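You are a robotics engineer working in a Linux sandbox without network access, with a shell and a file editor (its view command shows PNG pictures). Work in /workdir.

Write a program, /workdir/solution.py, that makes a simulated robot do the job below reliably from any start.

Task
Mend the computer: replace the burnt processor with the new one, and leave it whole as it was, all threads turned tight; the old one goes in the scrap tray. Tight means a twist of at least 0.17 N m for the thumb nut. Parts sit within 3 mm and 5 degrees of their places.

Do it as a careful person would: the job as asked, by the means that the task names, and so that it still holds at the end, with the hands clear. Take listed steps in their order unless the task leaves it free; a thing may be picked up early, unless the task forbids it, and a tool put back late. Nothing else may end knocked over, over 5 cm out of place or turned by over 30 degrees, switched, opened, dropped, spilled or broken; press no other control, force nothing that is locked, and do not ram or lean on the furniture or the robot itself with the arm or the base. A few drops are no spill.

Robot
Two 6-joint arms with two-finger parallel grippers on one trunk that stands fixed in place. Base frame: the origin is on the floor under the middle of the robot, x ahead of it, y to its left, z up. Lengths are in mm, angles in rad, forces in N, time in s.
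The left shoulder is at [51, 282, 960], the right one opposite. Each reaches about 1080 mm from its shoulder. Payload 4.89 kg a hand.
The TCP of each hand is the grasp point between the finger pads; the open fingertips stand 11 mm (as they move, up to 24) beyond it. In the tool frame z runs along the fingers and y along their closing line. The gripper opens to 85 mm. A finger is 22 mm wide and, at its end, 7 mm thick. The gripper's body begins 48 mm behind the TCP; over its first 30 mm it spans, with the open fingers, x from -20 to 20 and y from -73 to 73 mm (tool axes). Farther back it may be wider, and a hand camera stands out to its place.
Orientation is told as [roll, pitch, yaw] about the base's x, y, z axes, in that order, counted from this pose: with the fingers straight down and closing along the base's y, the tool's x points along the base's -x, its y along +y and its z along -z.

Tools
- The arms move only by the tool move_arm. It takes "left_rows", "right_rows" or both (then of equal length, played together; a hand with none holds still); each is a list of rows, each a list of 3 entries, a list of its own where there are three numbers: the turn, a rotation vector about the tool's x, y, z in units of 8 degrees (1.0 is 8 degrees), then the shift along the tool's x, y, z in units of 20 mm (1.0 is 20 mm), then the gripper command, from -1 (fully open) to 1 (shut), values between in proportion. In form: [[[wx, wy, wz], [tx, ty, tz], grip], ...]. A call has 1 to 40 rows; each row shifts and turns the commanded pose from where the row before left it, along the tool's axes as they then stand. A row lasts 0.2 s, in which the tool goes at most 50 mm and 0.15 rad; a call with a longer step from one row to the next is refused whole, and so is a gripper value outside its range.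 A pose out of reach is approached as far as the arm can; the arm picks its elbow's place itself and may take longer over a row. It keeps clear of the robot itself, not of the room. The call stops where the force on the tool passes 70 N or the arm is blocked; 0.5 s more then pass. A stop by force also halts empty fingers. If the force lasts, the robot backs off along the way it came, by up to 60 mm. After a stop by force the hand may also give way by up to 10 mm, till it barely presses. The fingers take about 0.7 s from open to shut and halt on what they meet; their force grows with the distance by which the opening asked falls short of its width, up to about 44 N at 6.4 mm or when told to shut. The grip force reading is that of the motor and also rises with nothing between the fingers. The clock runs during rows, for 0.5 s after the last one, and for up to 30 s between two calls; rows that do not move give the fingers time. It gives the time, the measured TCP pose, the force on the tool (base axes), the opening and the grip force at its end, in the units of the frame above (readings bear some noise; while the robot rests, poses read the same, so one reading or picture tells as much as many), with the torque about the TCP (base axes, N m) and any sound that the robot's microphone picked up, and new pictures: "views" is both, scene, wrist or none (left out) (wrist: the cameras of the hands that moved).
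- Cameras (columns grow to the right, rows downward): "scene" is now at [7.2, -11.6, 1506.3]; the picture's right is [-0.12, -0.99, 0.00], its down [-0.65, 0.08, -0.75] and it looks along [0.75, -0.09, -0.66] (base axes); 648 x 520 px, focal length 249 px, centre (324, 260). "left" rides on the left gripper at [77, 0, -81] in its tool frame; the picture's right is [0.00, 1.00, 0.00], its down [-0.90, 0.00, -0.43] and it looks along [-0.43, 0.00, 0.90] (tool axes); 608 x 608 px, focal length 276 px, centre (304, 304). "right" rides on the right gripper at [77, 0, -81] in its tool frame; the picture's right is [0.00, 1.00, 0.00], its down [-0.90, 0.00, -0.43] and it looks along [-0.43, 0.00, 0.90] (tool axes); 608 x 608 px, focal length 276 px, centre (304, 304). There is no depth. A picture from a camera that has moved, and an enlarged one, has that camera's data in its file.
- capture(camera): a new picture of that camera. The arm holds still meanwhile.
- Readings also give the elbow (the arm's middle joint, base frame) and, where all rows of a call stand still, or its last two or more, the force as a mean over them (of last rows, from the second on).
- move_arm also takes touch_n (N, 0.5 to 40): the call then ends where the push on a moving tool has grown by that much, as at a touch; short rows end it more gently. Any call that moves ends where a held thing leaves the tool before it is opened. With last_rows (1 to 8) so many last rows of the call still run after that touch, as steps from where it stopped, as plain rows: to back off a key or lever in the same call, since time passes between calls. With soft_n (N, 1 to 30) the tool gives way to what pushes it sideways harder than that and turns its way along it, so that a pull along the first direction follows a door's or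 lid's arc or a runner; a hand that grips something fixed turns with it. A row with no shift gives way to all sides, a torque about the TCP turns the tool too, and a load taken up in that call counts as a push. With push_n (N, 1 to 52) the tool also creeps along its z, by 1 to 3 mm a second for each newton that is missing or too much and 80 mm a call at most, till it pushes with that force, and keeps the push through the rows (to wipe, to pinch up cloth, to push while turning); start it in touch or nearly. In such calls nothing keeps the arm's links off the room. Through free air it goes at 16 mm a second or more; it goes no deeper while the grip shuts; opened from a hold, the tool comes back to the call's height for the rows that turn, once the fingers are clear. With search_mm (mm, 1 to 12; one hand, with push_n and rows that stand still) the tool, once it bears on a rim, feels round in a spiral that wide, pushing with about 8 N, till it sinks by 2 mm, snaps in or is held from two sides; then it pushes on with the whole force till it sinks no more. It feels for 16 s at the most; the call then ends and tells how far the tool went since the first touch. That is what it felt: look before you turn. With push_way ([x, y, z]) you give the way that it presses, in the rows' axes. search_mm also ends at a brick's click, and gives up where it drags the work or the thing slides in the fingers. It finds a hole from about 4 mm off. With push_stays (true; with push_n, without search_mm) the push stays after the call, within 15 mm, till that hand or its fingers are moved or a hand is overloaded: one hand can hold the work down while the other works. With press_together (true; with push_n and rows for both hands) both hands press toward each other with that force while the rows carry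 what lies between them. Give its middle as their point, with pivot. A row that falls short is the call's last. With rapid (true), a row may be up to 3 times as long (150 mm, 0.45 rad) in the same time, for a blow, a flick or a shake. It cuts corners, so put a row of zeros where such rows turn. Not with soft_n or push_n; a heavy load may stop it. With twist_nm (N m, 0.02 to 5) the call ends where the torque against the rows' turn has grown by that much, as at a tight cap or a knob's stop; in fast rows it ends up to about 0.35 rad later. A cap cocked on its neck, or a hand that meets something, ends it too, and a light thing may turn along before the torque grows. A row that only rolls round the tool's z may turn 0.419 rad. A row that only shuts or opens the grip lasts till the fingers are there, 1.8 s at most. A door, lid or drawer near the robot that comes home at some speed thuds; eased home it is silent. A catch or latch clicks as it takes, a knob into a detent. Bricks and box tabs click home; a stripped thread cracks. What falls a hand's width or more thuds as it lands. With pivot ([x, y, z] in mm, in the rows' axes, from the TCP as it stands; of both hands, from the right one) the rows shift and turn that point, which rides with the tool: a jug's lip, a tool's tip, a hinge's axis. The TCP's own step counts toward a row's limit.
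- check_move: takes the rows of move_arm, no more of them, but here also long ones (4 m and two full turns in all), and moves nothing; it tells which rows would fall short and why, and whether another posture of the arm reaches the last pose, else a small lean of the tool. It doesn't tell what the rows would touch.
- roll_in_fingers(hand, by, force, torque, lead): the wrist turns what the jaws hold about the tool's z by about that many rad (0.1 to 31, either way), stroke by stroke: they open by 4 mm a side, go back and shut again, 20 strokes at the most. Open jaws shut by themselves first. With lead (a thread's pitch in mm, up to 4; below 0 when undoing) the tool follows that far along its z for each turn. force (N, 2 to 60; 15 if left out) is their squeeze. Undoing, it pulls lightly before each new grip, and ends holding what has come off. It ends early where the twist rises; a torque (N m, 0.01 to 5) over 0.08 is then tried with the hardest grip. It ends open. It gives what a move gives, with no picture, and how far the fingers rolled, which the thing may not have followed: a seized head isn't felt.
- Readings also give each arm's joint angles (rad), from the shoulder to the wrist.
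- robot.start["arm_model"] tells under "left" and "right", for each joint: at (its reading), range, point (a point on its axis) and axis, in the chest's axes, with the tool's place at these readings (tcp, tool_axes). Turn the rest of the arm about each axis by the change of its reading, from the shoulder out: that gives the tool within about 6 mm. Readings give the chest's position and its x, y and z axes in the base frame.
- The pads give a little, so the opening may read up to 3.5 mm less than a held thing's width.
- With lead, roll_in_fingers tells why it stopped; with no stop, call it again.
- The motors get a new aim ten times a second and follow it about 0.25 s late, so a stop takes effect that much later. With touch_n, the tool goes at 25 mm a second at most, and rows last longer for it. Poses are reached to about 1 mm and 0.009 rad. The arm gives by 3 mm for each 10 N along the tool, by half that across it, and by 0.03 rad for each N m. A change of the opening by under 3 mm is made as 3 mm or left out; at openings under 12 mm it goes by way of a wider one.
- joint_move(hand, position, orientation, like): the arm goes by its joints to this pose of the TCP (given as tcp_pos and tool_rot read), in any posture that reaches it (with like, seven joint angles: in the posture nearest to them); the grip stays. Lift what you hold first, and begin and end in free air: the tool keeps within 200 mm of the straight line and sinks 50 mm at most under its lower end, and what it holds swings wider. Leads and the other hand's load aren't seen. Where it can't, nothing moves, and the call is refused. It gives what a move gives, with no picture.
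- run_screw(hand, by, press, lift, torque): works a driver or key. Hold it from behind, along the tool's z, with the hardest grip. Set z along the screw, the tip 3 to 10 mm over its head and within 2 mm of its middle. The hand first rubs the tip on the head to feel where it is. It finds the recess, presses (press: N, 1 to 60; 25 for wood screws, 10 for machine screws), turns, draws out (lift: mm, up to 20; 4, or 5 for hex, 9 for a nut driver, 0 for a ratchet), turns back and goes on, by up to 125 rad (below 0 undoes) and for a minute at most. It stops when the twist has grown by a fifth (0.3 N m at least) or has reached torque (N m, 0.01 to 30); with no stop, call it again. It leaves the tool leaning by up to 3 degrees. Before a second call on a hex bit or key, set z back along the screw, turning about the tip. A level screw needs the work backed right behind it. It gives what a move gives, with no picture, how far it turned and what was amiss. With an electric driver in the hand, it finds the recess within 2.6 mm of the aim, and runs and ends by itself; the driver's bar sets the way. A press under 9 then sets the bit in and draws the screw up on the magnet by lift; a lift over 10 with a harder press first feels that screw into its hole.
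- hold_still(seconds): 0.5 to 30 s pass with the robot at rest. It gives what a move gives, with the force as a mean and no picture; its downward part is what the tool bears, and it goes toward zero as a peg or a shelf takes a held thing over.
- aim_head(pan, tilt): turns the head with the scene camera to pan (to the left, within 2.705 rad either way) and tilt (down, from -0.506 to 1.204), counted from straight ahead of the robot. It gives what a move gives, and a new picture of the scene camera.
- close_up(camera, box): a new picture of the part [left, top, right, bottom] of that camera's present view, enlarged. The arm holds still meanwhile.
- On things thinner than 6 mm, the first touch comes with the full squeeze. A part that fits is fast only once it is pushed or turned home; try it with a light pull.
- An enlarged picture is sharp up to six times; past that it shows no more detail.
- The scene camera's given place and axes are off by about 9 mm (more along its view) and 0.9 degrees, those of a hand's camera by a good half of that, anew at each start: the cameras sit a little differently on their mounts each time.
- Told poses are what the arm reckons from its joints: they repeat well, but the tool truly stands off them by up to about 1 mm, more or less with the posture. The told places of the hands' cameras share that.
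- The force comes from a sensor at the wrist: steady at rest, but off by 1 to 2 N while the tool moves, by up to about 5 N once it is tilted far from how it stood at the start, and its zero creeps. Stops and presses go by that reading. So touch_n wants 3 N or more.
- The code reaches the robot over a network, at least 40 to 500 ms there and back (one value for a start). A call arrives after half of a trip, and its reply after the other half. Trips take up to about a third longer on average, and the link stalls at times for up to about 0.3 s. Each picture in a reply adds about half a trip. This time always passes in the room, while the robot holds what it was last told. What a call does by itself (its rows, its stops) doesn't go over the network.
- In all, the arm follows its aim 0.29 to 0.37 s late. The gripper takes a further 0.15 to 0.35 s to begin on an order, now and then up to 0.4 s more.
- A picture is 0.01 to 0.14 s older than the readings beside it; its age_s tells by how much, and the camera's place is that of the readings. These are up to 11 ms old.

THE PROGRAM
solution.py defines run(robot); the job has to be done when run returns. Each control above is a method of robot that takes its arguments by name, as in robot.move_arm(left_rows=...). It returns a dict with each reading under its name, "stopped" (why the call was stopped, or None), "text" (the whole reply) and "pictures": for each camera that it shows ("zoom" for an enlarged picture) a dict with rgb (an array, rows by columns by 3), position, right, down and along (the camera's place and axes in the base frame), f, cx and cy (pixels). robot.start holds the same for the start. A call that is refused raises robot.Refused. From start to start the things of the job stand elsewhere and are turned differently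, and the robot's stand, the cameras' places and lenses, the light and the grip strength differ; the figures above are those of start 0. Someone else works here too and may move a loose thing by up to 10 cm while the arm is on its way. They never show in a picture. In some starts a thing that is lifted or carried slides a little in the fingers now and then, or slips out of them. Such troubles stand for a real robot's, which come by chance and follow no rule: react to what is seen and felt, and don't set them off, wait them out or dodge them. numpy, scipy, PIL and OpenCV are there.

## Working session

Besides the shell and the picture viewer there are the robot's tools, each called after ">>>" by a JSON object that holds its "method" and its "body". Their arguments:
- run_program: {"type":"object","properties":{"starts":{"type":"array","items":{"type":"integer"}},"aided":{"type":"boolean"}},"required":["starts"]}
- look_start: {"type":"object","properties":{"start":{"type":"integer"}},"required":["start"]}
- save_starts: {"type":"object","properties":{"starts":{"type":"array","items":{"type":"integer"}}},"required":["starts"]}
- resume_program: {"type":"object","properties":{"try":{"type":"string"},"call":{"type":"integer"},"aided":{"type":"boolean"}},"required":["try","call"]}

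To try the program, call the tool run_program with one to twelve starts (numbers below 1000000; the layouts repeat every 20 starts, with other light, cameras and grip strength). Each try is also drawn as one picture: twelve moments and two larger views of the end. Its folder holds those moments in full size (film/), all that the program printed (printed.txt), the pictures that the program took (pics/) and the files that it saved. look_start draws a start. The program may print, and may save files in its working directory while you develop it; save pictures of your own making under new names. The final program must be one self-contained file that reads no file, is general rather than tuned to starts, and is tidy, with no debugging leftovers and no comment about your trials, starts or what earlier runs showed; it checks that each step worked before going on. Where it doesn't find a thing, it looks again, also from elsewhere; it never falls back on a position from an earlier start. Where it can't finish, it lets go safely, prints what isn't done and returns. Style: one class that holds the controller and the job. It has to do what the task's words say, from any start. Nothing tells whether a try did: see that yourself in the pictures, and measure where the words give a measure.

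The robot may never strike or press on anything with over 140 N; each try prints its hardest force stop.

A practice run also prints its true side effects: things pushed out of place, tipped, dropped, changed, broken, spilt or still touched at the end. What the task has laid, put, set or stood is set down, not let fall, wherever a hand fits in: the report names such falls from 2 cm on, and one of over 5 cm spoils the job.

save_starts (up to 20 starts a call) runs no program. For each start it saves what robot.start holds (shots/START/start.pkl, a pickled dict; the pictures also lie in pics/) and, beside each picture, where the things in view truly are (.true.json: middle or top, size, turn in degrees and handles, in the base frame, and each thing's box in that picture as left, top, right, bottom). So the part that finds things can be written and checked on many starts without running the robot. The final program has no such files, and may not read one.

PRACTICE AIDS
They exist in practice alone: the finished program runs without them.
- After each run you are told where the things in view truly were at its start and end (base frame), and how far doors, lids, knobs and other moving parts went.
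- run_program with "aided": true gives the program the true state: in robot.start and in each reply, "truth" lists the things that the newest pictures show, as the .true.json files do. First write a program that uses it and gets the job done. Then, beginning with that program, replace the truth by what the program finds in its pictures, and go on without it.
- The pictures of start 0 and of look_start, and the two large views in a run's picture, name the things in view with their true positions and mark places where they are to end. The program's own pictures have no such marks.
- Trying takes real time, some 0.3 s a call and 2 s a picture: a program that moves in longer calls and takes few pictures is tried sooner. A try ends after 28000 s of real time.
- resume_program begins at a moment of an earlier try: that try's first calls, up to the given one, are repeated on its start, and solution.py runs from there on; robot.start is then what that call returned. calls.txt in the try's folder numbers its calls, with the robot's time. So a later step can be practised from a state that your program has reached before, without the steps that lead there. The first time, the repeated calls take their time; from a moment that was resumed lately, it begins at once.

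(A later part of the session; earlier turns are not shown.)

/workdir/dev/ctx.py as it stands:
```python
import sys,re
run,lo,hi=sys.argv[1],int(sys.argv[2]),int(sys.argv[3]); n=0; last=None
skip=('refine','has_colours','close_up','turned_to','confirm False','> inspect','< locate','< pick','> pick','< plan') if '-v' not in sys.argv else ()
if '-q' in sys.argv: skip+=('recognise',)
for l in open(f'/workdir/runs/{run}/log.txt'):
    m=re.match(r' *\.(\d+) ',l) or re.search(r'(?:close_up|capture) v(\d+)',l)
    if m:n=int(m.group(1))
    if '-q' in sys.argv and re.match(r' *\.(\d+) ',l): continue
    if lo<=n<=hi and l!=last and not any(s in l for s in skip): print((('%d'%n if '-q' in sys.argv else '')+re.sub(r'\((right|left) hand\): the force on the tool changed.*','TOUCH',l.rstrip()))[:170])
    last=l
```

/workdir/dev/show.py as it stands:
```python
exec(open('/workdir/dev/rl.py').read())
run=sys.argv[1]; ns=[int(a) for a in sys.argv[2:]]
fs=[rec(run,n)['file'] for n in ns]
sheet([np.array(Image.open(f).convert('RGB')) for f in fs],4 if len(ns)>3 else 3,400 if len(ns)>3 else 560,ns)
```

```bash
cd /workdir; python3 dev/ctx.py 032_start55 258 297 | cut -c1-200 | grep -v recognise | head -80; python3 dev/show.py 032_start55 258 269 293 538; sed -n 1,5p runs/032_start55/calls.txt; grep -E "^ *(259|260|294|295)\b" runs/032_start55/calls.txt | cut -c1-400
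```

```text
  < confirm True chip[-31.1 -45.1 16.0 y7.4 l0.0,0.0]TRUE[-32.4 -45.0 16..22 y7 t0]
 < inspect True chip[-31.1 -45.1 16.0 y7.4 l0.0,0.0]TRUE[-32.4 -45.0 16..22 y7 t0]
 > grip burnt processor right [0.0 3.4 21.3 y-90.0 l-8.6,0.0] None
  .259 t522 r n12  p[782.8, -161.4, 868.7] r[-0.003, -0.149, -1.435] F[2.0, 0.3, 0.6] Tz-0.06 o50.8
  .260 t524 r n12 {'touch_n': 6} p[783.0, -161.7, 856.2] r[-0.007, -0.148, -1.435] F[1.1, 0.4, 2.1] Tz-0.01 o50.8 row 5 TOUCH
 < grip False
> locate scrap tray
  .261 t525 r n1  p[783.0, -161.6, 868.5] r[-0.003, -0.148, -1.435] F[1.3, 0.1, 0.2] Tz-0.04 o50.8
  .262 t527 r n8  p[915.2, -335.1, 871.0] r[0.005, 0.002, -1.567] F[1.1, 0.4, -0.2] Tz0.0 o50.8
  .264 t533 r n23  p[915.4, -283.7, 870.8] r[-0.011, -0.003, 1.58] F[0.9, 0.0, 0.2] Tz0.01 o50.8
  < confirm True tray[100.2 -189.8 0.0 y0.0 l0.0,0.0]TRUE[99.6 -190.0 0..22 y0 t0]
 < inspect True tray[100.2 -189.8 0.0 y0.0 l0.0,0.0]TRUE[99.6 -190.0 0..22 y0 t0]
> locate burnt processor
  .266 t536 r n7  p[784.1, -137.5, 872.5] r[0.002, -0.002, 1.567] F[0.9, -0.2, -0.3] Tz-0.01 o50.8
  .268 t542 r n23  p[783.9, -191.2, 869.0] r[-0.002, 0.005, -1.576] F[0.5, 0.2, -0.1] Tz0.01 o50.8
  < confirm True chip[-31.2 -44.9 16.0 y7.5 l0.0,0.0]TRUE[-32.4 -45.0 16..22 y7 t0]
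 < inspect True chip[-31.2 -44.9 16.0 y7.5 l0.0,0.0]TRUE[-32.4 -45.0 16..22 y7 t0]
 > grip burnt processor right [0.0 3.4 21.3 y-90.0 l-8.6,0.0] None
  .270 t545 r n3  p[783.5, -161.2, 869.8] r[-0.002, -0.145, -1.447] F[1.5, -0.1, -0.1] Tz-0.05 o50.8
  .271 t547 r n12 {'touch_n': 6} p[783.7, -161.2, 856.1] r[-0.003, -0.143, -1.447] F[1.3, 0.1, 1.6] Tz-0.01 o50.8 row 5 TOUCH
 < grip False
> locate scrap tray
  .272 t548 r n1  p[783.8, -161.2, 868.3] r[-0.002, -0.143, -1.447] F[1.2, -0.1, -0.5] Tz-0.03 o50.8
  .273 t550 r n8  p[915.9, -336.2, 870.1] r[-0.002, -0.004, -1.565] F[-0.1, -0.3, -0.1] Tz0.0 o50.8
  .275 t556 r n23  p[914.9, -282.9, 870.5] r[0.0, 0.005, 1.574] F[0.8, 0.1, -0.7] Tz-0.01 o50.8
  < confirm True tray[100.1 -190.0 0.0 y-0.0 l0.0,0.0]TRUE[99.6 -190.0 0..22 y0 t0]
 < inspect True tray[100.1 -190.0 0.0 y-0.0 l0.0,0.0]TRUE[99.6 -190.0 0..22 y0 t0]
> locate burnt processor
  .277 t559 r n7  p[782.5, -138.8, 870.1] r[-0.002, 0.007, 1.572] F[0.5, 0.1, -0.3] Tz0.0 o50.8
  .279 t565 r n23  p[783.9, -191.8, 870.2] r[0.0, 0.005, -1.567] F[0.5, 0.6, -0.5] Tz0.0 o50.8
  < confirm True chip[-31.3 -45.0 16.0 y7.5 l0.0,0.0]TRUE[-32.4 -45.0 16..22 y7 t0]
 < inspect True chip[-31.3 -45.0 16.0 y7.5 l0.0,0.0]TRUE[-32.4 -45.0 16..22 y7 t0]
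> neighbours burnt processor
< neighbours ()
> drag burnt processor
 .281 t569 r n1  p[783.9, -191.8, 870.1] r[0.0, 0.005, -1.566] F[0.4, 0.5, -0.3] Tz-0.01 o0.0
 .282 t571 r n6  p[784.2, -165.3, 870.4] r[0.0, 0.003, -0.78] F[0.6, -0.2, -0.3] Tz-0.01 o0.0
 .283 t575 r n13 {'touch_n': 6} p[783.9, -165.0, 809.2] r[0.0, 0.003, -0.78] F[0.7, 0.3, 0.3] Tz0.01 o0.0
  .284 t577 r n8 {'touch_n': 4.0} p[783.9, -165.0, 796.0] r[0.0, 0.003, -0.78] F[1.0, 0.5, 1.0] Tz0.01 o0.0 row 8 TOUCH
  .285 t578 r n3 {'touch_n': 4.0} p[783.9, -165.0, 795.9] r[0.0, 0.003, -0.78] F[1.0, 0.4, 1.9] Tz0.01 o0.0 row 3 TOUCH
 < lower 6.26 at [-31.2 -45.1 46.2 y-44.7 l0.1,0.2] goal [-31.3 -45.0 39.9 y-45.0 l0.0,0.0]
 .286 t581 r n13 {'push_n': 7, 'touch_n': 15} p[797.0, -143.3, 795.8] r[-0.002, 0.0, -0.782] F[0.2, -3.0, 5.2] Tz-0.03 o0.0
 .287 t583 r n2  p[797.0, -143.1, 822.6] r[0.005, 0.007, -0.78] F[0.8, 0.1, -0.5] Tz-0.02 o0.0
 .288 t584 r n1  p[797.0, -143.0, 822.8] r[0.005, 0.007, -0.78] F[1.0, 0.1, -0.7] Tz-0.01 o84.8
< drag None
> locate burnt processor
  .289 t586 r n2  p[796.8, -143.0, 857.8] r[0.005, 0.005, -0.78] F[0.3, -0.1, -0.2] Tz0.01 o84.8
  .290 t588 r n6  p[783.4, -190.5, 870.2] r[0.002, -0.004, -1.571] F[1.2, 0.6, -0.6] Tz-0.03 o84.8
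  .292 t594 r n23  p[790.6, -136.1, 870.4] r[-0.002, 0.004, 1.573] F[0.2, 0.2, -0.6] Tz0.01 o84.8
  < confirm True chip[-24.1 -42.2 16.0 y19.0 l0.0,0.0]TRUE[-24.4 -42.0 16..22 y19 t0]
 < inspect True chip[-24.1 -42.2 16.0 y19.0 l0.0,0.0]TRUE[-24.4 -42.0 16..22 y19 t0]
 > grip burnt processor right [0.0 0.0 19.9 y90.0 l0.0,0.0] None
  .294 t598 r n3  p[790.4, -162.5, 857.4] r[0.0, 0.002, 1.904] F[0.7, 0.3, -0.5] Tz0.01 o50.8
  .295 t600 r n10 {'touch_n': 6} p[791.1, -162.5, 854.2] r[0.0, 0.002, 1.906] F[0.8, -0.4, 0.2] Tz0.0 o50.8 row 3 TOUCH
 < grip False
> locate scrap tray
  .296 t600 r n1  p[790.9, -162.6, 867.5] r[0.0, 0.002, 1.904] F[0.9, 0.7, -0.1] Tz-0.02 o50.8
  .297 t603 r n7  p[914.7, -282.7, 871.4] r[0.002, -0.002, 1.576] F[0.7, 0.2, -0.7] Tz-0.03 o50.8
1 2.8 s move_arm
2 4.4 s move_arm
3 5.6 s aim_head
4 5.8 s close_up
5 9.1 s move_arm
259 522.1 s move_arm
260 523.8 s move_arm
294 598.2 s move_arm
295 599.5 s move_arm
```

View /tmp/m.png

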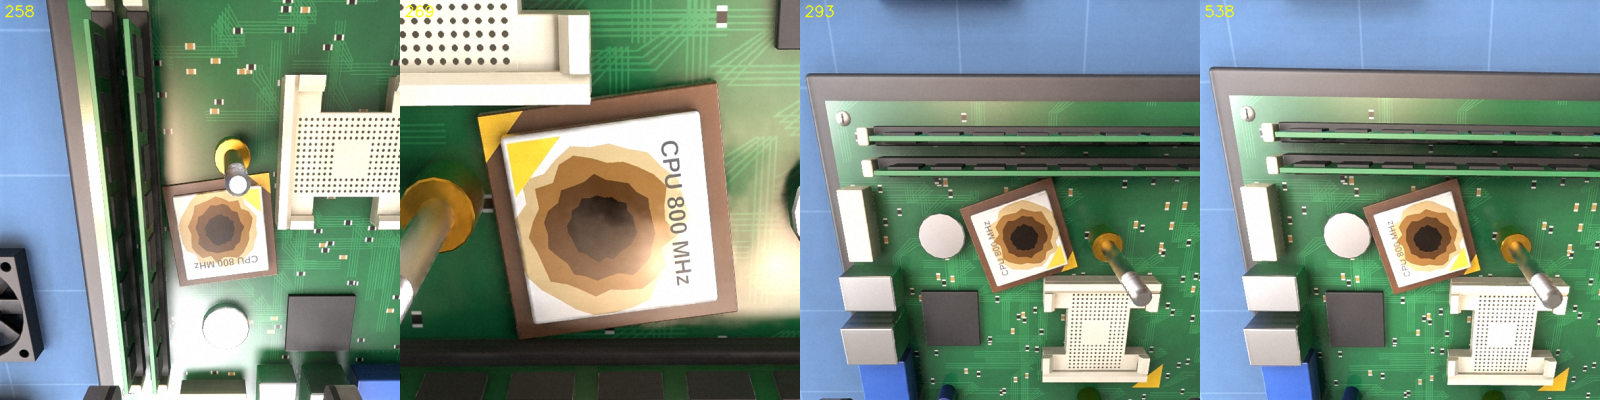

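```bash
cd /workdir && ls && ls dev && wc -l dev/main.py && diff dev/main.py dev/main_032.py && echo same
```

```text
__pycache__
dev
pics
runs
shots
solution.py
start0
a1.py
a2.py
a3.py
a4.py
a5.py
a6.py
a7.py
a8.py
a9.py
b1.py
b2.py
b3.py
b4.py
b5.py
c1.py
c2.py
c3.py
c4.py
common.py
ctx.py
data.py
dims.py
drop.py
e1.py
e10.py
e2.py
e3.py
e4.py
e5.py
e6.py
e7.py
e8.py
e9.py
ev.py
hook.py
ins.py
land.py
lean.py
lib.py
librun.py
main.py
main_025.py
main_026b.py
main_028.py
main_032.py
main_v1.py
main_v2.py
main_v3.py
mk.py
mk.sh
mont.py
off.py
oldstate.py
ph.py
reg.py
rl.py
s_cool.py
s_scrap.py
show.py
slips.py
t1.py
t2.py
t3.py
x1.py
x2.py
1598 dev/main.py
same
```

```bash
cd /workdir && sed -n 1,420p dev/main.py
```

```text
"""Replace the burnt processor of the computer that lies on the blue work mat.

Poses are 4x4 matrices in the mat's frame: the origin is in its middle, z points up from its
top, lengths are in mm. A part's frame lies in the middle of its underside. A hand's frame is
its tool frame turned so that z points up, and y along the closing line, when the fingers hang.
"""
from itertools import product
from types import SimpleNamespace

import cv2
import numpy as np
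from numpy.lib.stride_tricks import sliding_window_view
from numpy.linalg import inv, norm
from scipy.ndimage import gaussian_filter1d
from scipy.optimize import least_squares
from scipy.spatial.distance import cdist
from scipy.spatial.transform import Rotation


def frame(place=(0, 0, 0), turn=(0, 0, 0)):
    pose = np.eye(4)
    pose[:3, :3] = Rotation.from_rotvec(turn).as_matrix()
    pose[:3, 3] = place
    return pose


def flat(place=(0, 0, 0), yaw=0.0):
    return frame(place, (0, 0, yaw))


def raised(pose, height):
    return frame((0, 0, height)) @ pose


def carried(pose, points):
    return np.asarray(points, float) @ pose[:3, :3].T + pose[:3, 3]


def twist_of(pose):
    return np.r_[pose[:3, 3], Rotation.from_matrix(pose[:3, :3]).as_rotvec()]


def lean_of(pose):
    """The rotation vector that tips the vertical onto the pose's z axis."""
    axis = np.cross((0, 0, 1), pose[:3, 2])
    return axis / max(norm(axis), 1e-9) * np.arctan2(norm(axis), pose[2, 2])


def yaw_of(pose):
    upright = frame(turn=-lean_of(pose)) @ pose
    return np.arctan2(upright[1, 0], upright[0, 0])


def wrapped(angle, period=2 * np.pi):
    return (angle + period / 2) % period - period / 2


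def middle_of(kind, pose):
    return carried(pose, (0, 0, kind.size[2] / 2))


def first(option):
    return option[0]


def rim(points, normals, z, wall):
    """The edge of a level face at these points and, where it has a wall, the foot of that.

    A row holds a point, the direction of the edge, and the normals of the two faces that meet
    there, each as long as its face is wide.
    """
    faces = [(z, (0, 0, 10))] + [(z - wall, (0, 0, -10))] * bool(wall)
    return [((x, y, height), (-ny, nx, 0), face, (wall * nx, wall * ny, 0) if wall else face)
            for height, face in faces for (x, y), (nx, ny) in zip(points, normals)]


def edge(normal, offset, ends, z, wall=0.0):
    nx, ny = normal
    along = np.linspace(*ends, max(2, int(min(abs(ends[1] - ends[0]) / 1.5, 40))))
    points = [(nx * offset + abs(ny) * s, ny * offset + abs(nx) * s) for s in along]
    return rim(points, [normal] * len(along), z, wall)


def oblong(half_x, half_y, z, wall=0.0, at=(0, 0), corner=1.5):
    rows = []
    for sign in (-1, 1):
        rows += edge((sign, 0), half_x + sign * at[0],
                     (at[1] - half_y + corner, at[1] + half_y - corner), z, wall)
        rows += edge((0, sign), half_y + sign * at[1],
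                     (at[0] - half_x + corner, at[0] + half_x - corner), z, wall)
    return rows


def circle(count):
    angles = np.linspace(0, 2 * np.pi, count, endpoint=False)
    return np.c_[np.cos(angles), np.sin(angles)]


def ring(radius, z, wall=0.0, at=(0, 0)):
    normals = circle(int(10 + 3 * radius))
    return rim(at + radius * normals, normals, z, wall)


def collar(radius, z, wall):
    """A round edge that shows only where its wall does."""
    return [(point, way, side, side) for point, way, _, side in ring(radius, z, wall) if point[2] == z]


def posts(corners, low, high):
    """The upright edges of a prism whose corners are given counter-clockwise."""
    sides = np.roll(corners, -1, 0) - corners
    normals = np.c_[sides[:, 1], -sides[:, 0], np.zeros(len(sides))]
    return [((*corner, z), (0, 0, 1), normals[k - 1], normals[k])
            for k, corner in enumerate(corners) for z in np.arange(low + 1, high - 0.5, 1.3)]


def beneath(rows):
    """The same edges on a face that looks down."""
    return list(np.array(rows) * ((1, 1, 1), (1, 1, 1), (1, 1, -1), (1, 1, -1)))


def shape(name, size, period, edges, levels=(0,), body=np.eye(4), doubt=0.0, **details):
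    return SimpleNamespace(name=name, size=np.array(size, float), period=period, body=body, doubt=doubt,
                           edges=np.array(edges, float), levels=np.array(levels), **details)


def piece(name, size, period, edges, level, rests=(), **details):
    return shape(name, size, period, edges, (0, CIRCUIT_BOARD, level) + rests, level=level, **details)


def lying(kind, turn, period, more_edges, thickness=None, **details):
    """The shape of a part that has fallen over by this turn; body is the part's pose in it."""
    upright = np.r_[kind.size[:2], (thickness or kind.size[2]) / 2]
    half = abs(frame(turn=turn)[:3, :3]) @ upright
    body = frame((0, 0, half[2]), turn) @ flat((0, 0, -upright[2]))
    edges = np.array(list(kind.edges) + more_edges) @ body[:3, :3].T
    edges[:, 0] += body[:3, 3]
    return shape(kind.name, half * (1, 1, 2), period, edges, kind.levels, body, level=0, entry=0,
                 **details)


def item(name, *kinds):
    return SimpleNamespace(name=name, kinds=kinds, kind=kinds[0], pose=None, home=None,
                           fallen=False, views=[], missed=[], trail=[], unseen=0)


def sighting(kind, pose, support=0.0, views=()):
    """A way in which a thing may lie. Its odds are best if it lies flat on a known level."""
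    support -= kind.doubt
    oddity = 0.08 * (abs(kind.levels - pose[2, 3]).min() > 0.01) + 0.08 * (norm(lean_of(pose)) > 0.01)
    return SimpleNamespace(kind=kind, pose=pose, support=support, odds=support - oddity, views=views)


def likeliest(sightings):
    return sorted(sightings, key=lambda seen: -seen.odds)


MAT = np.array([155.0, 270.0])    # half size of the blue field
GRID = 50                         # spacing of the lines printed on it
TRAY_FLOOR = 4.0
CIRCUIT_BOARD = 16.0              # height of its top
RAILS = 8.0                       # height of the rails under the new processor
STUD = 42.0                       # from the middle of the socket
STUD_TOP = 85.0
SQUARE = np.array([(1, 1), (-1, 1), (-1, -1), (1, -1)])

# The parts. size: half width, half length and height. period: the turn after which a part looks
# the same. level: the height of its underside in the computer. tip: how high over its underside
# the fingertips grip it. entry: how far over its level it has to be lifted to come clear.
NUT = piece('nut', (12.3, 12.3, 14.7), 0, ring(12.3, 14.7, 10) + ring(3.3, 14.7),
            level=74.7, tip=5.3, entry=10.5)
BAR = piece('bar', (8, 52, 6), np.pi,
            oblong(7.95, 51.85, 6, 5) + ring(3.7, 6, at=(0, STUD)) + ring(3.7, 6, at=(0, -STUD)),
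            level=68.7, tip=0.3, entry=16.5)
FAN = piece('fan', (25, 25, 12), np.pi / 2,
            oblong(24.95, 24.95, 12, 12) + ring(23.65, 12) + ring(9, 11.6)
            + sum((ring(2.1, 12, at=at) for at in 20.5 * SQUARE), []),
            level=55.8, tip=6.3, entry=6.0)
COOLER = piece('cooler', (28, 50, 38.2), np.pi,
               sum((ring(7.5, 38.2, at=(0, s * STUD)) + ring(3.55, 38.2, at=(0, s * STUD))
                    + edge((s, 0), 27.45, (-19, 19), 31.2) + edge((0, s), 26.9, (-19, 19), 31.2)
                    for s in (-1, 1)), []),
               level=30.3, tip=11.0, entry=55.0)
CHIP = piece('chip', (20, 20, 6), np.pi / 2, oblong(20, 20, 1.9, 1.7) + oblong(16.4, 16.4, 6),
             level=24.2, rests=(TRAY_FLOOR, RAILS), tip=-2.7, entry=7.0)
TRAY = shape('tray', (42.5, 50, 22), np.pi,
             oblong(42.5, 50, 22, corner=13) + oblong(39.5, 47, 22, corner=10))
SOCKET = shape('socket', (25, 48, 28.2), np.pi,
               sum((edge((0, s), 25, (-24, 24), 28.2) + edge((s, 0), 25, (13, 24), 28.2)
                    + edge((s, 0), 25, (-24, -13), 28.2) + ring(5.9, 30.1, at=(0, s * STUD))
                    for s in (-1, 1)), []))
BOARD = shape('board', (120, 105, 16), 2 * np.pi,
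              oblong(95, 95, 6.4, at=(25, -10)) + oblong(85, 85, 16.4, at=(25, -10))
              + oblong(13, 14, 18.4, at=(68, -4)) + ring(10, 19.4, at=(69, -44)))

# How parts may lie after a fall. righting: the turn that brings them back toward upright.
# inset: where along their y the fingertips grip them for it, if the hand has to lean far over.
# doubt: taken off the support of an outline so plain that other things have much of it too.
SIDEWAYS, ROLLED = (-np.pi / 2, 0, 0), (0, np.pi / 2, 0)
OVER, QUARTER = (np.pi, 0, 0), (np.pi / 2, 0, 0)
NECK = collar(7, -0.2, 4.9) + beneath(ring(3.3, -0.2))
KNURL = posts(12.4 * circle(80), 4.7, 14.7) + posts(7 * circle(40), 0, 4)
STRUTS = beneath(ring(23.65, 0) + ring(10.4, 0.5) + sum((ring(2.1, 0, at=at) for at in 20.5 * SQUARE), []))
FLANK = sum((edge((s, 0), 27.8, (-19, 19), 30.5, 30.5) + posts((0, s * STUD) + 7.45 * circle(48), 12, 38)
             for s in (-1, 1)), posts(SQUARE * (27.8, 28.1), 0, 26))
NUTS = (NUT,
        lying(NUT, SIDEWAYS, 2 * np.pi, NECK + KNURL, tip=1.0, righting=QUARTER, inset=-0.5, doubt=0.07),
        lying(NUT, OVER, 0, NECK + collar(7, 4.7, 4.9), tip=1.0, righting=QUARTER, inset=-5.5))
FANS = (FAN,
        lying(FAN, SIDEWAYS, 2 * np.pi, posts(24.95 * SQUARE, 0, 12),
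              tip=14.0, righting=QUARTER, inset=1.0, doubt=0.12),
        lying(FAN, OVER, np.pi / 2, STRUTS, tip=1.0, righting=QUARTER, inset=-8.0))
CHIPS = (CHIP, lying(CHIP, OVER, np.pi / 2, [], tip=-0.5, righting=(1.85, 0, 0), inset=2.0, doubt=0.12))
BARS = (BAR, lying(BAR, ROLLED, 2 * np.pi, posts(SQUARE * (7.95, 51.85), 1, 6),
                   tip=10.5, righting=(0, -0.65, 0), inset=None, doubt=0.12))
COOLERS = (COOLER, lying(COOLER, ROLLED, 2 * np.pi, FLANK, 30.5,
                         tip=41.0, righting=(0, -0.75, 0), inset=None))
STEEP = 1.0                       # rad that the hand leans to turn a part over

# What stands up from the mainboard, whose frame lies under the socket: middle, half size, top.
BOARD_BLOCKS = (((25, -10), (95, 95), 17), ((25, -78), (76, 11), 47), ((100, 5), (11, 70), 48),
                ((-12, 66), (29, 5), 30), ((72, 49), (5, 16), 30),
                ((0, 19), (25, 6), 28), ((0, -19), (25, 6), 28),
                ((0, STUD), (4, 4), STUD_TOP), ((0, -STUD), (4, 4), STUD_TOP))
# Points on the yellow corner of the processor, and on the yellow mark beside the socket.
MARKS = {'chip': ((-18.2, 18.2, 2), (-14, 14, 6), (-13, 13.5, 6)),
         'socket': ((-31, 32, 16), (-30, 33, 16), (-32, 31, 16))}
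PITCH = 1.0                       # of the studs' thread
TIGHT = 0.17                      # N m that the task asks of a nut
TWIST = 0.27                      # N m that it is given
PULL = 8.0                        # N that lift any part, but not the computer
SPREAD = 11.0                     # by how much the fingers open wider than a part
TRIES = 18

SIDES = {'left': 1, 'right': -1}
TOOL_AXES = np.array([-1, 1, -1])    # signs that take a hand's axes to its tool's
WRIST_RANGE = 2.8
FINEST_STEP = np.array([0.65, 0.65, 0.65, 0.006, 0.006, 0.006])
LEVEL_AXES, UPRIGHT_AXES, ALL_AXES = (0, 1, 5), (0, 1, 2, 5), range(6)
# Where the left hand looks at the grid from; the right one mirrors it: place, lean and yaw.
STANCES = (((-40, 150, 185), (0, 0), 0), ((-40, 150, 175), (0, 0), 1.1),
           ((-40, 150, 170), (0, 0), 2.2), ((-60, 40, 150), (0, 0), 1.6),
           ((-70, -150, 160), (0, 0), 0.8), ((-80, -60, 150), (0, 0), -1.2),
           ((-80, 130, 165), (0, 0), -2.2), ((-90, 190, 135), (0, 0), -1.4),
           ((-70, 160, 150), (0, -0.45), -0.3), ((-60, 190, 160), (0.35, 0), 0),
           ((10, 150, 170), (-0.25, -0.25), 0.3))


class Job:
    """The controller of both arms, and the repair done with it."""

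    def __init__(self, robot):
        self.robot = robot
        self.state = robot.start
        self.hand = 'right'
        self.aim = {hand: self.told(hand) for hand in SIDES}
        self.opening = dict.fromkeys(SIDES, 85.0)
        self.base = {hand: np.eye(4) for hand in SIDES}
        self.lens = {hand: self.view_of(robot.start['pictures'][hand]) for hand in SIDES}
        self.mount = {hand: inv(self.aim[hand]) @ self.lens[hand].pose for hand in SIDES}
        self.sight = {}
        self.load, self.hold = None, None
        self.overviews, self.stands = [], []
        self.board, self.tray = item('mainboard', BOARD), item('scrap tray', TRAY)
        self.new, self.burnt = item('new processor', *CHIPS), item('burnt processor', *CHIPS)
        self.nuts = [item('first nut', *NUTS), item('second nut', *NUTS)]
        self.stack = [item('cooler', *COOLERS), item('fan', *FANS), item('clamp bar', *BARS)] + self.nuts
        self.parts = [self.new, self.burnt] + self.stack
        self.things = [self.board, self.tray] + self.parts
        self.seat = np.eye(4)

    # ---------------------------------------------------------------- moving

    def told(self, hand):
        """The hand's pose in the base frame, as its arm reckons it."""
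        turn = Rotation.from_euler('xyz', self.state[hand + '_tool_rot']).as_rotvec()
        return frame(self.state[hand + '_tcp_pos'], turn)

    def where(self):
        return self.base[self.hand] @ self.told(self.hand)

    def aimed(self):
        return self.base[self.hand] @ self.aim[self.hand]

    def posture(self, hand, pose):
        """The mm of reach left at a pose, and how far the last joint is from its middle."""
        told = inv(self.base[hand]) @ pose
        wrist = carried(told, (0, 0, 242)) - (60, 420 * SIDES[hand], 960)
        heading = (np.arctan2(wrist[1], wrist[0])
                   + SIDES[hand] * np.arcsin(133.3 / max(norm(wrist[:2]), 134)))
        across = np.array([-np.sin(heading), np.cos(heading), 0])
        outward = np.cross(across, told[:3, 2])
        outward /= norm(outward)
        stretch = wrist - across * (wrist @ across) - 99.7 * outward
        headroom = carried(pose, (0, 0, 242))[2] - 99.7 * outward[2] - 150
        return min(817 - norm(stretch), headroom), np.arctan2(-outward @ told[:3, 1], outward @ told[:3, 0])

    def spare(self, hand, pose):
        """How well a hand reaches a pose and the air over it, in mm; below zero it does not."""
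        reach, winding = self.posture(hand, raised(pose, 45))
        return min(reach - 2, 400 * (WRIST_RANGE + 0.1 - abs(winding)))

    @staticmethod
    def strain(spare):
        """What it costs to work with so little reach to spare."""
        return np.interp(spare, (0, 12, 50), (30, 14, 0))

    def effort(self, hand, pose):
        """What it costs to change to this hand and to roll its wrist to a pose."""
        now = self.base[hand] @ self.aim[hand]
        return 2.5 * abs(self.posture(hand, pose)[1] - self.posture(hand, now)[1]) + 8 * (hand != self.hand)

    def wound(self, hand, pose, winding):
        return pose @ flat(yaw=winding - self.posture(hand, pose)[1])

    def row(self, step=np.zeros(6)):
        shift, turn = step[:3] * TOOL_AXES / 20, step[3:] * TOOL_AXES / np.radians(8)
        return [turn.tolist(), shift.tolist(), 1 - 2 * self.opening[self.hand] / 85]

    def play(self, rows, **limits):
        """Run rows; gives why they were stopped, or ''. Notes a load that has left the fingers."""
        self.state = self.robot.move_arm(**{self.hand + '_rows': rows}, **limits)
        stop = self.state['stopped'] or ('out of reach' * ('out of reach' in self.state['text']))
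        if self.load and 'left the tool' in stop:
            self.state = self.robot.move_arm(**{self.hand + '_rows': [self.row()]})
        if self.load and self.gap() < 1.2 * self.load.kind.size[0] - 1:
            self.note_slip()
            return 'slipped'
        return stop

    def note_slip(self):
        """The load has fallen somewhere on the way that the hand has just come."""
        thing, back = self.load, (self.aimed() - self.where())[:3, 3] * (1, 1, 0)
        print('The', thing.name, 'has slipped out of the fingers.')
        self.release()
        thing.trail = [flat(back * way / max(norm(back), way)) @ thing.pose for way in (30, 90)]
        thing.pose, thing.fallen = thing.trail[0], True

    def follow(self, path, **limits):
        hand = self.hand
        path = [inv(self.base[hand]) @ pose for pose in path]
        for done in range(0, len(path), 40):
            poses = [self.aim[hand]] + path[done:done + 40]
            stop = self.play([self.row(twist_of(inv(a) @ b)) for a, b in zip(poses, poses[1:])],
                             **limits)
            self.aim[hand] = self.told(hand) if stop else poses[-1]
            if "row's line" in stop:
                way = (poses[-1] - poses[0])[:3, 3]
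                share = (self.told(hand) - poses[0])[:3, 3] @ way / (way @ way)
                self.aim[hand] = frame(share * way) @ poses[0]
            if stop:
                return stop
        return ''

    def between(self, start, goal, step):
        """Poses on the straight way, with the wrist turning the way that its range allows."""
        turn = yaw_of(goal) - yaw_of(start)
        winding = self.posture(self.hand, goal)[1] - self.posture(self.hand, start)[1]
        turn = winding + wrapped(turn - winding)
        shift, tipping = (goal - start)[:3, 3], lean_of(goal) - lean_of(start)
        count = int(max(norm(shift) / step, (abs(turn) + norm(tipping)) / 0.14)) + 1
        return [frame(start[:3, 3] + share * shift, lean_of(start) + share * tipping)
                @ flat(yaw=yaw_of(start) + share * turn) for share in np.linspace(0, 1, count + 1)]

    def line(self, goal, step=30, **limits):
        return self.follow(self.between(self.aimed(), goal, step)[1:], **limits)

    def anchor(self):
        """Take the arm's reading as its aim, where they differ by more than its finest step."""
        aim, told = self.aim[self.hand], self.told(self.hand)
        error = np.r_[(told - aim)[:3, 3], twist_of(told @ inv(aim))[3:]]
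        shift, turn = np.split(error * (abs(error) > FINEST_STEP), 2)
        self.aim[self.hand] = frame(aim[:3, 3] + shift, turn) @ frame(turn=twist_of(aim)[3:])

    def line_up(self, goal):
        """Come exactly over a goal, a little lower than the hand is now."""
        self.anchor()
        self.line(raised(goal, self.aimed()[2, 3] - goal[2, 3] - 3), 3, touch_n=6)

    def lower(self, goal, force=4.0):
        """Go gently down till the goal or a touch; gives the height left."""
        for _ in range(2):
            before = self.where()[2, 3]
            stop = self.line(goal, 2.5, touch_n=force)
            left = self.where()[2, 3] - goal[2, 3]
            if not stop or left < 5 or before - self.where()[2, 3] < 2:
                break
        return left

    def roll(self, angle, **limits):
        count = int(abs(angle) / 0.4) + 1
        start = self.aim[self.hand]
        stop = self.play([self.row(np.r_[np.zeros(5), angle / count])] * count, **limits)
        self.aim[self.hand] = self.told(self.hand) if stop else start @ flat(yaw=angle)
        return stop

    def wind(self, winding, **limits):
        return self.roll(winding - self.posture(self.hand, self.aimed())[1], **limits)

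    def fingers(self, opening):
        self.opening[self.hand] = min(opening, 85.0)
        self.play([self.row()])

    def gap(self):
        return self.state[self.hand + '_opening']

    @staticmethod
    def fingertips(opening):
        """How far the fingertips stand beyond the TCP."""
        return np.interp(opening, (0, 24, 40, 56, 70, 85), (23.9, 23.7, 22.6, 19.7, 16.1, 11))

    def hand_points(self, opening):
        """Points on the underside of the fingers, the gripper's body and the camera."""
        half, tip = opening / 2, -self.fingertips(opening)
        corners = np.array([(11, half, tip), (11, half + 7, tip), (11, half + 13, tip + 20),
                            (18, half + 30, tip + 45), (24, 73, 48), (30, 36, 48), (30, 0, 48),
                            (45, 40, 110), (60, 40, 260)])
        profile = np.linspace(corners[:-1], corners[1:], 3, endpoint=False).reshape(-1, 3)
        faces = [profile * (x, y, 1) for x in np.linspace(-1, 1, 5) for y in (-1, 1)]
        return np.concatenate(faces + [list(product((-60, -97), (-20, 0, 20), [58]))])
```

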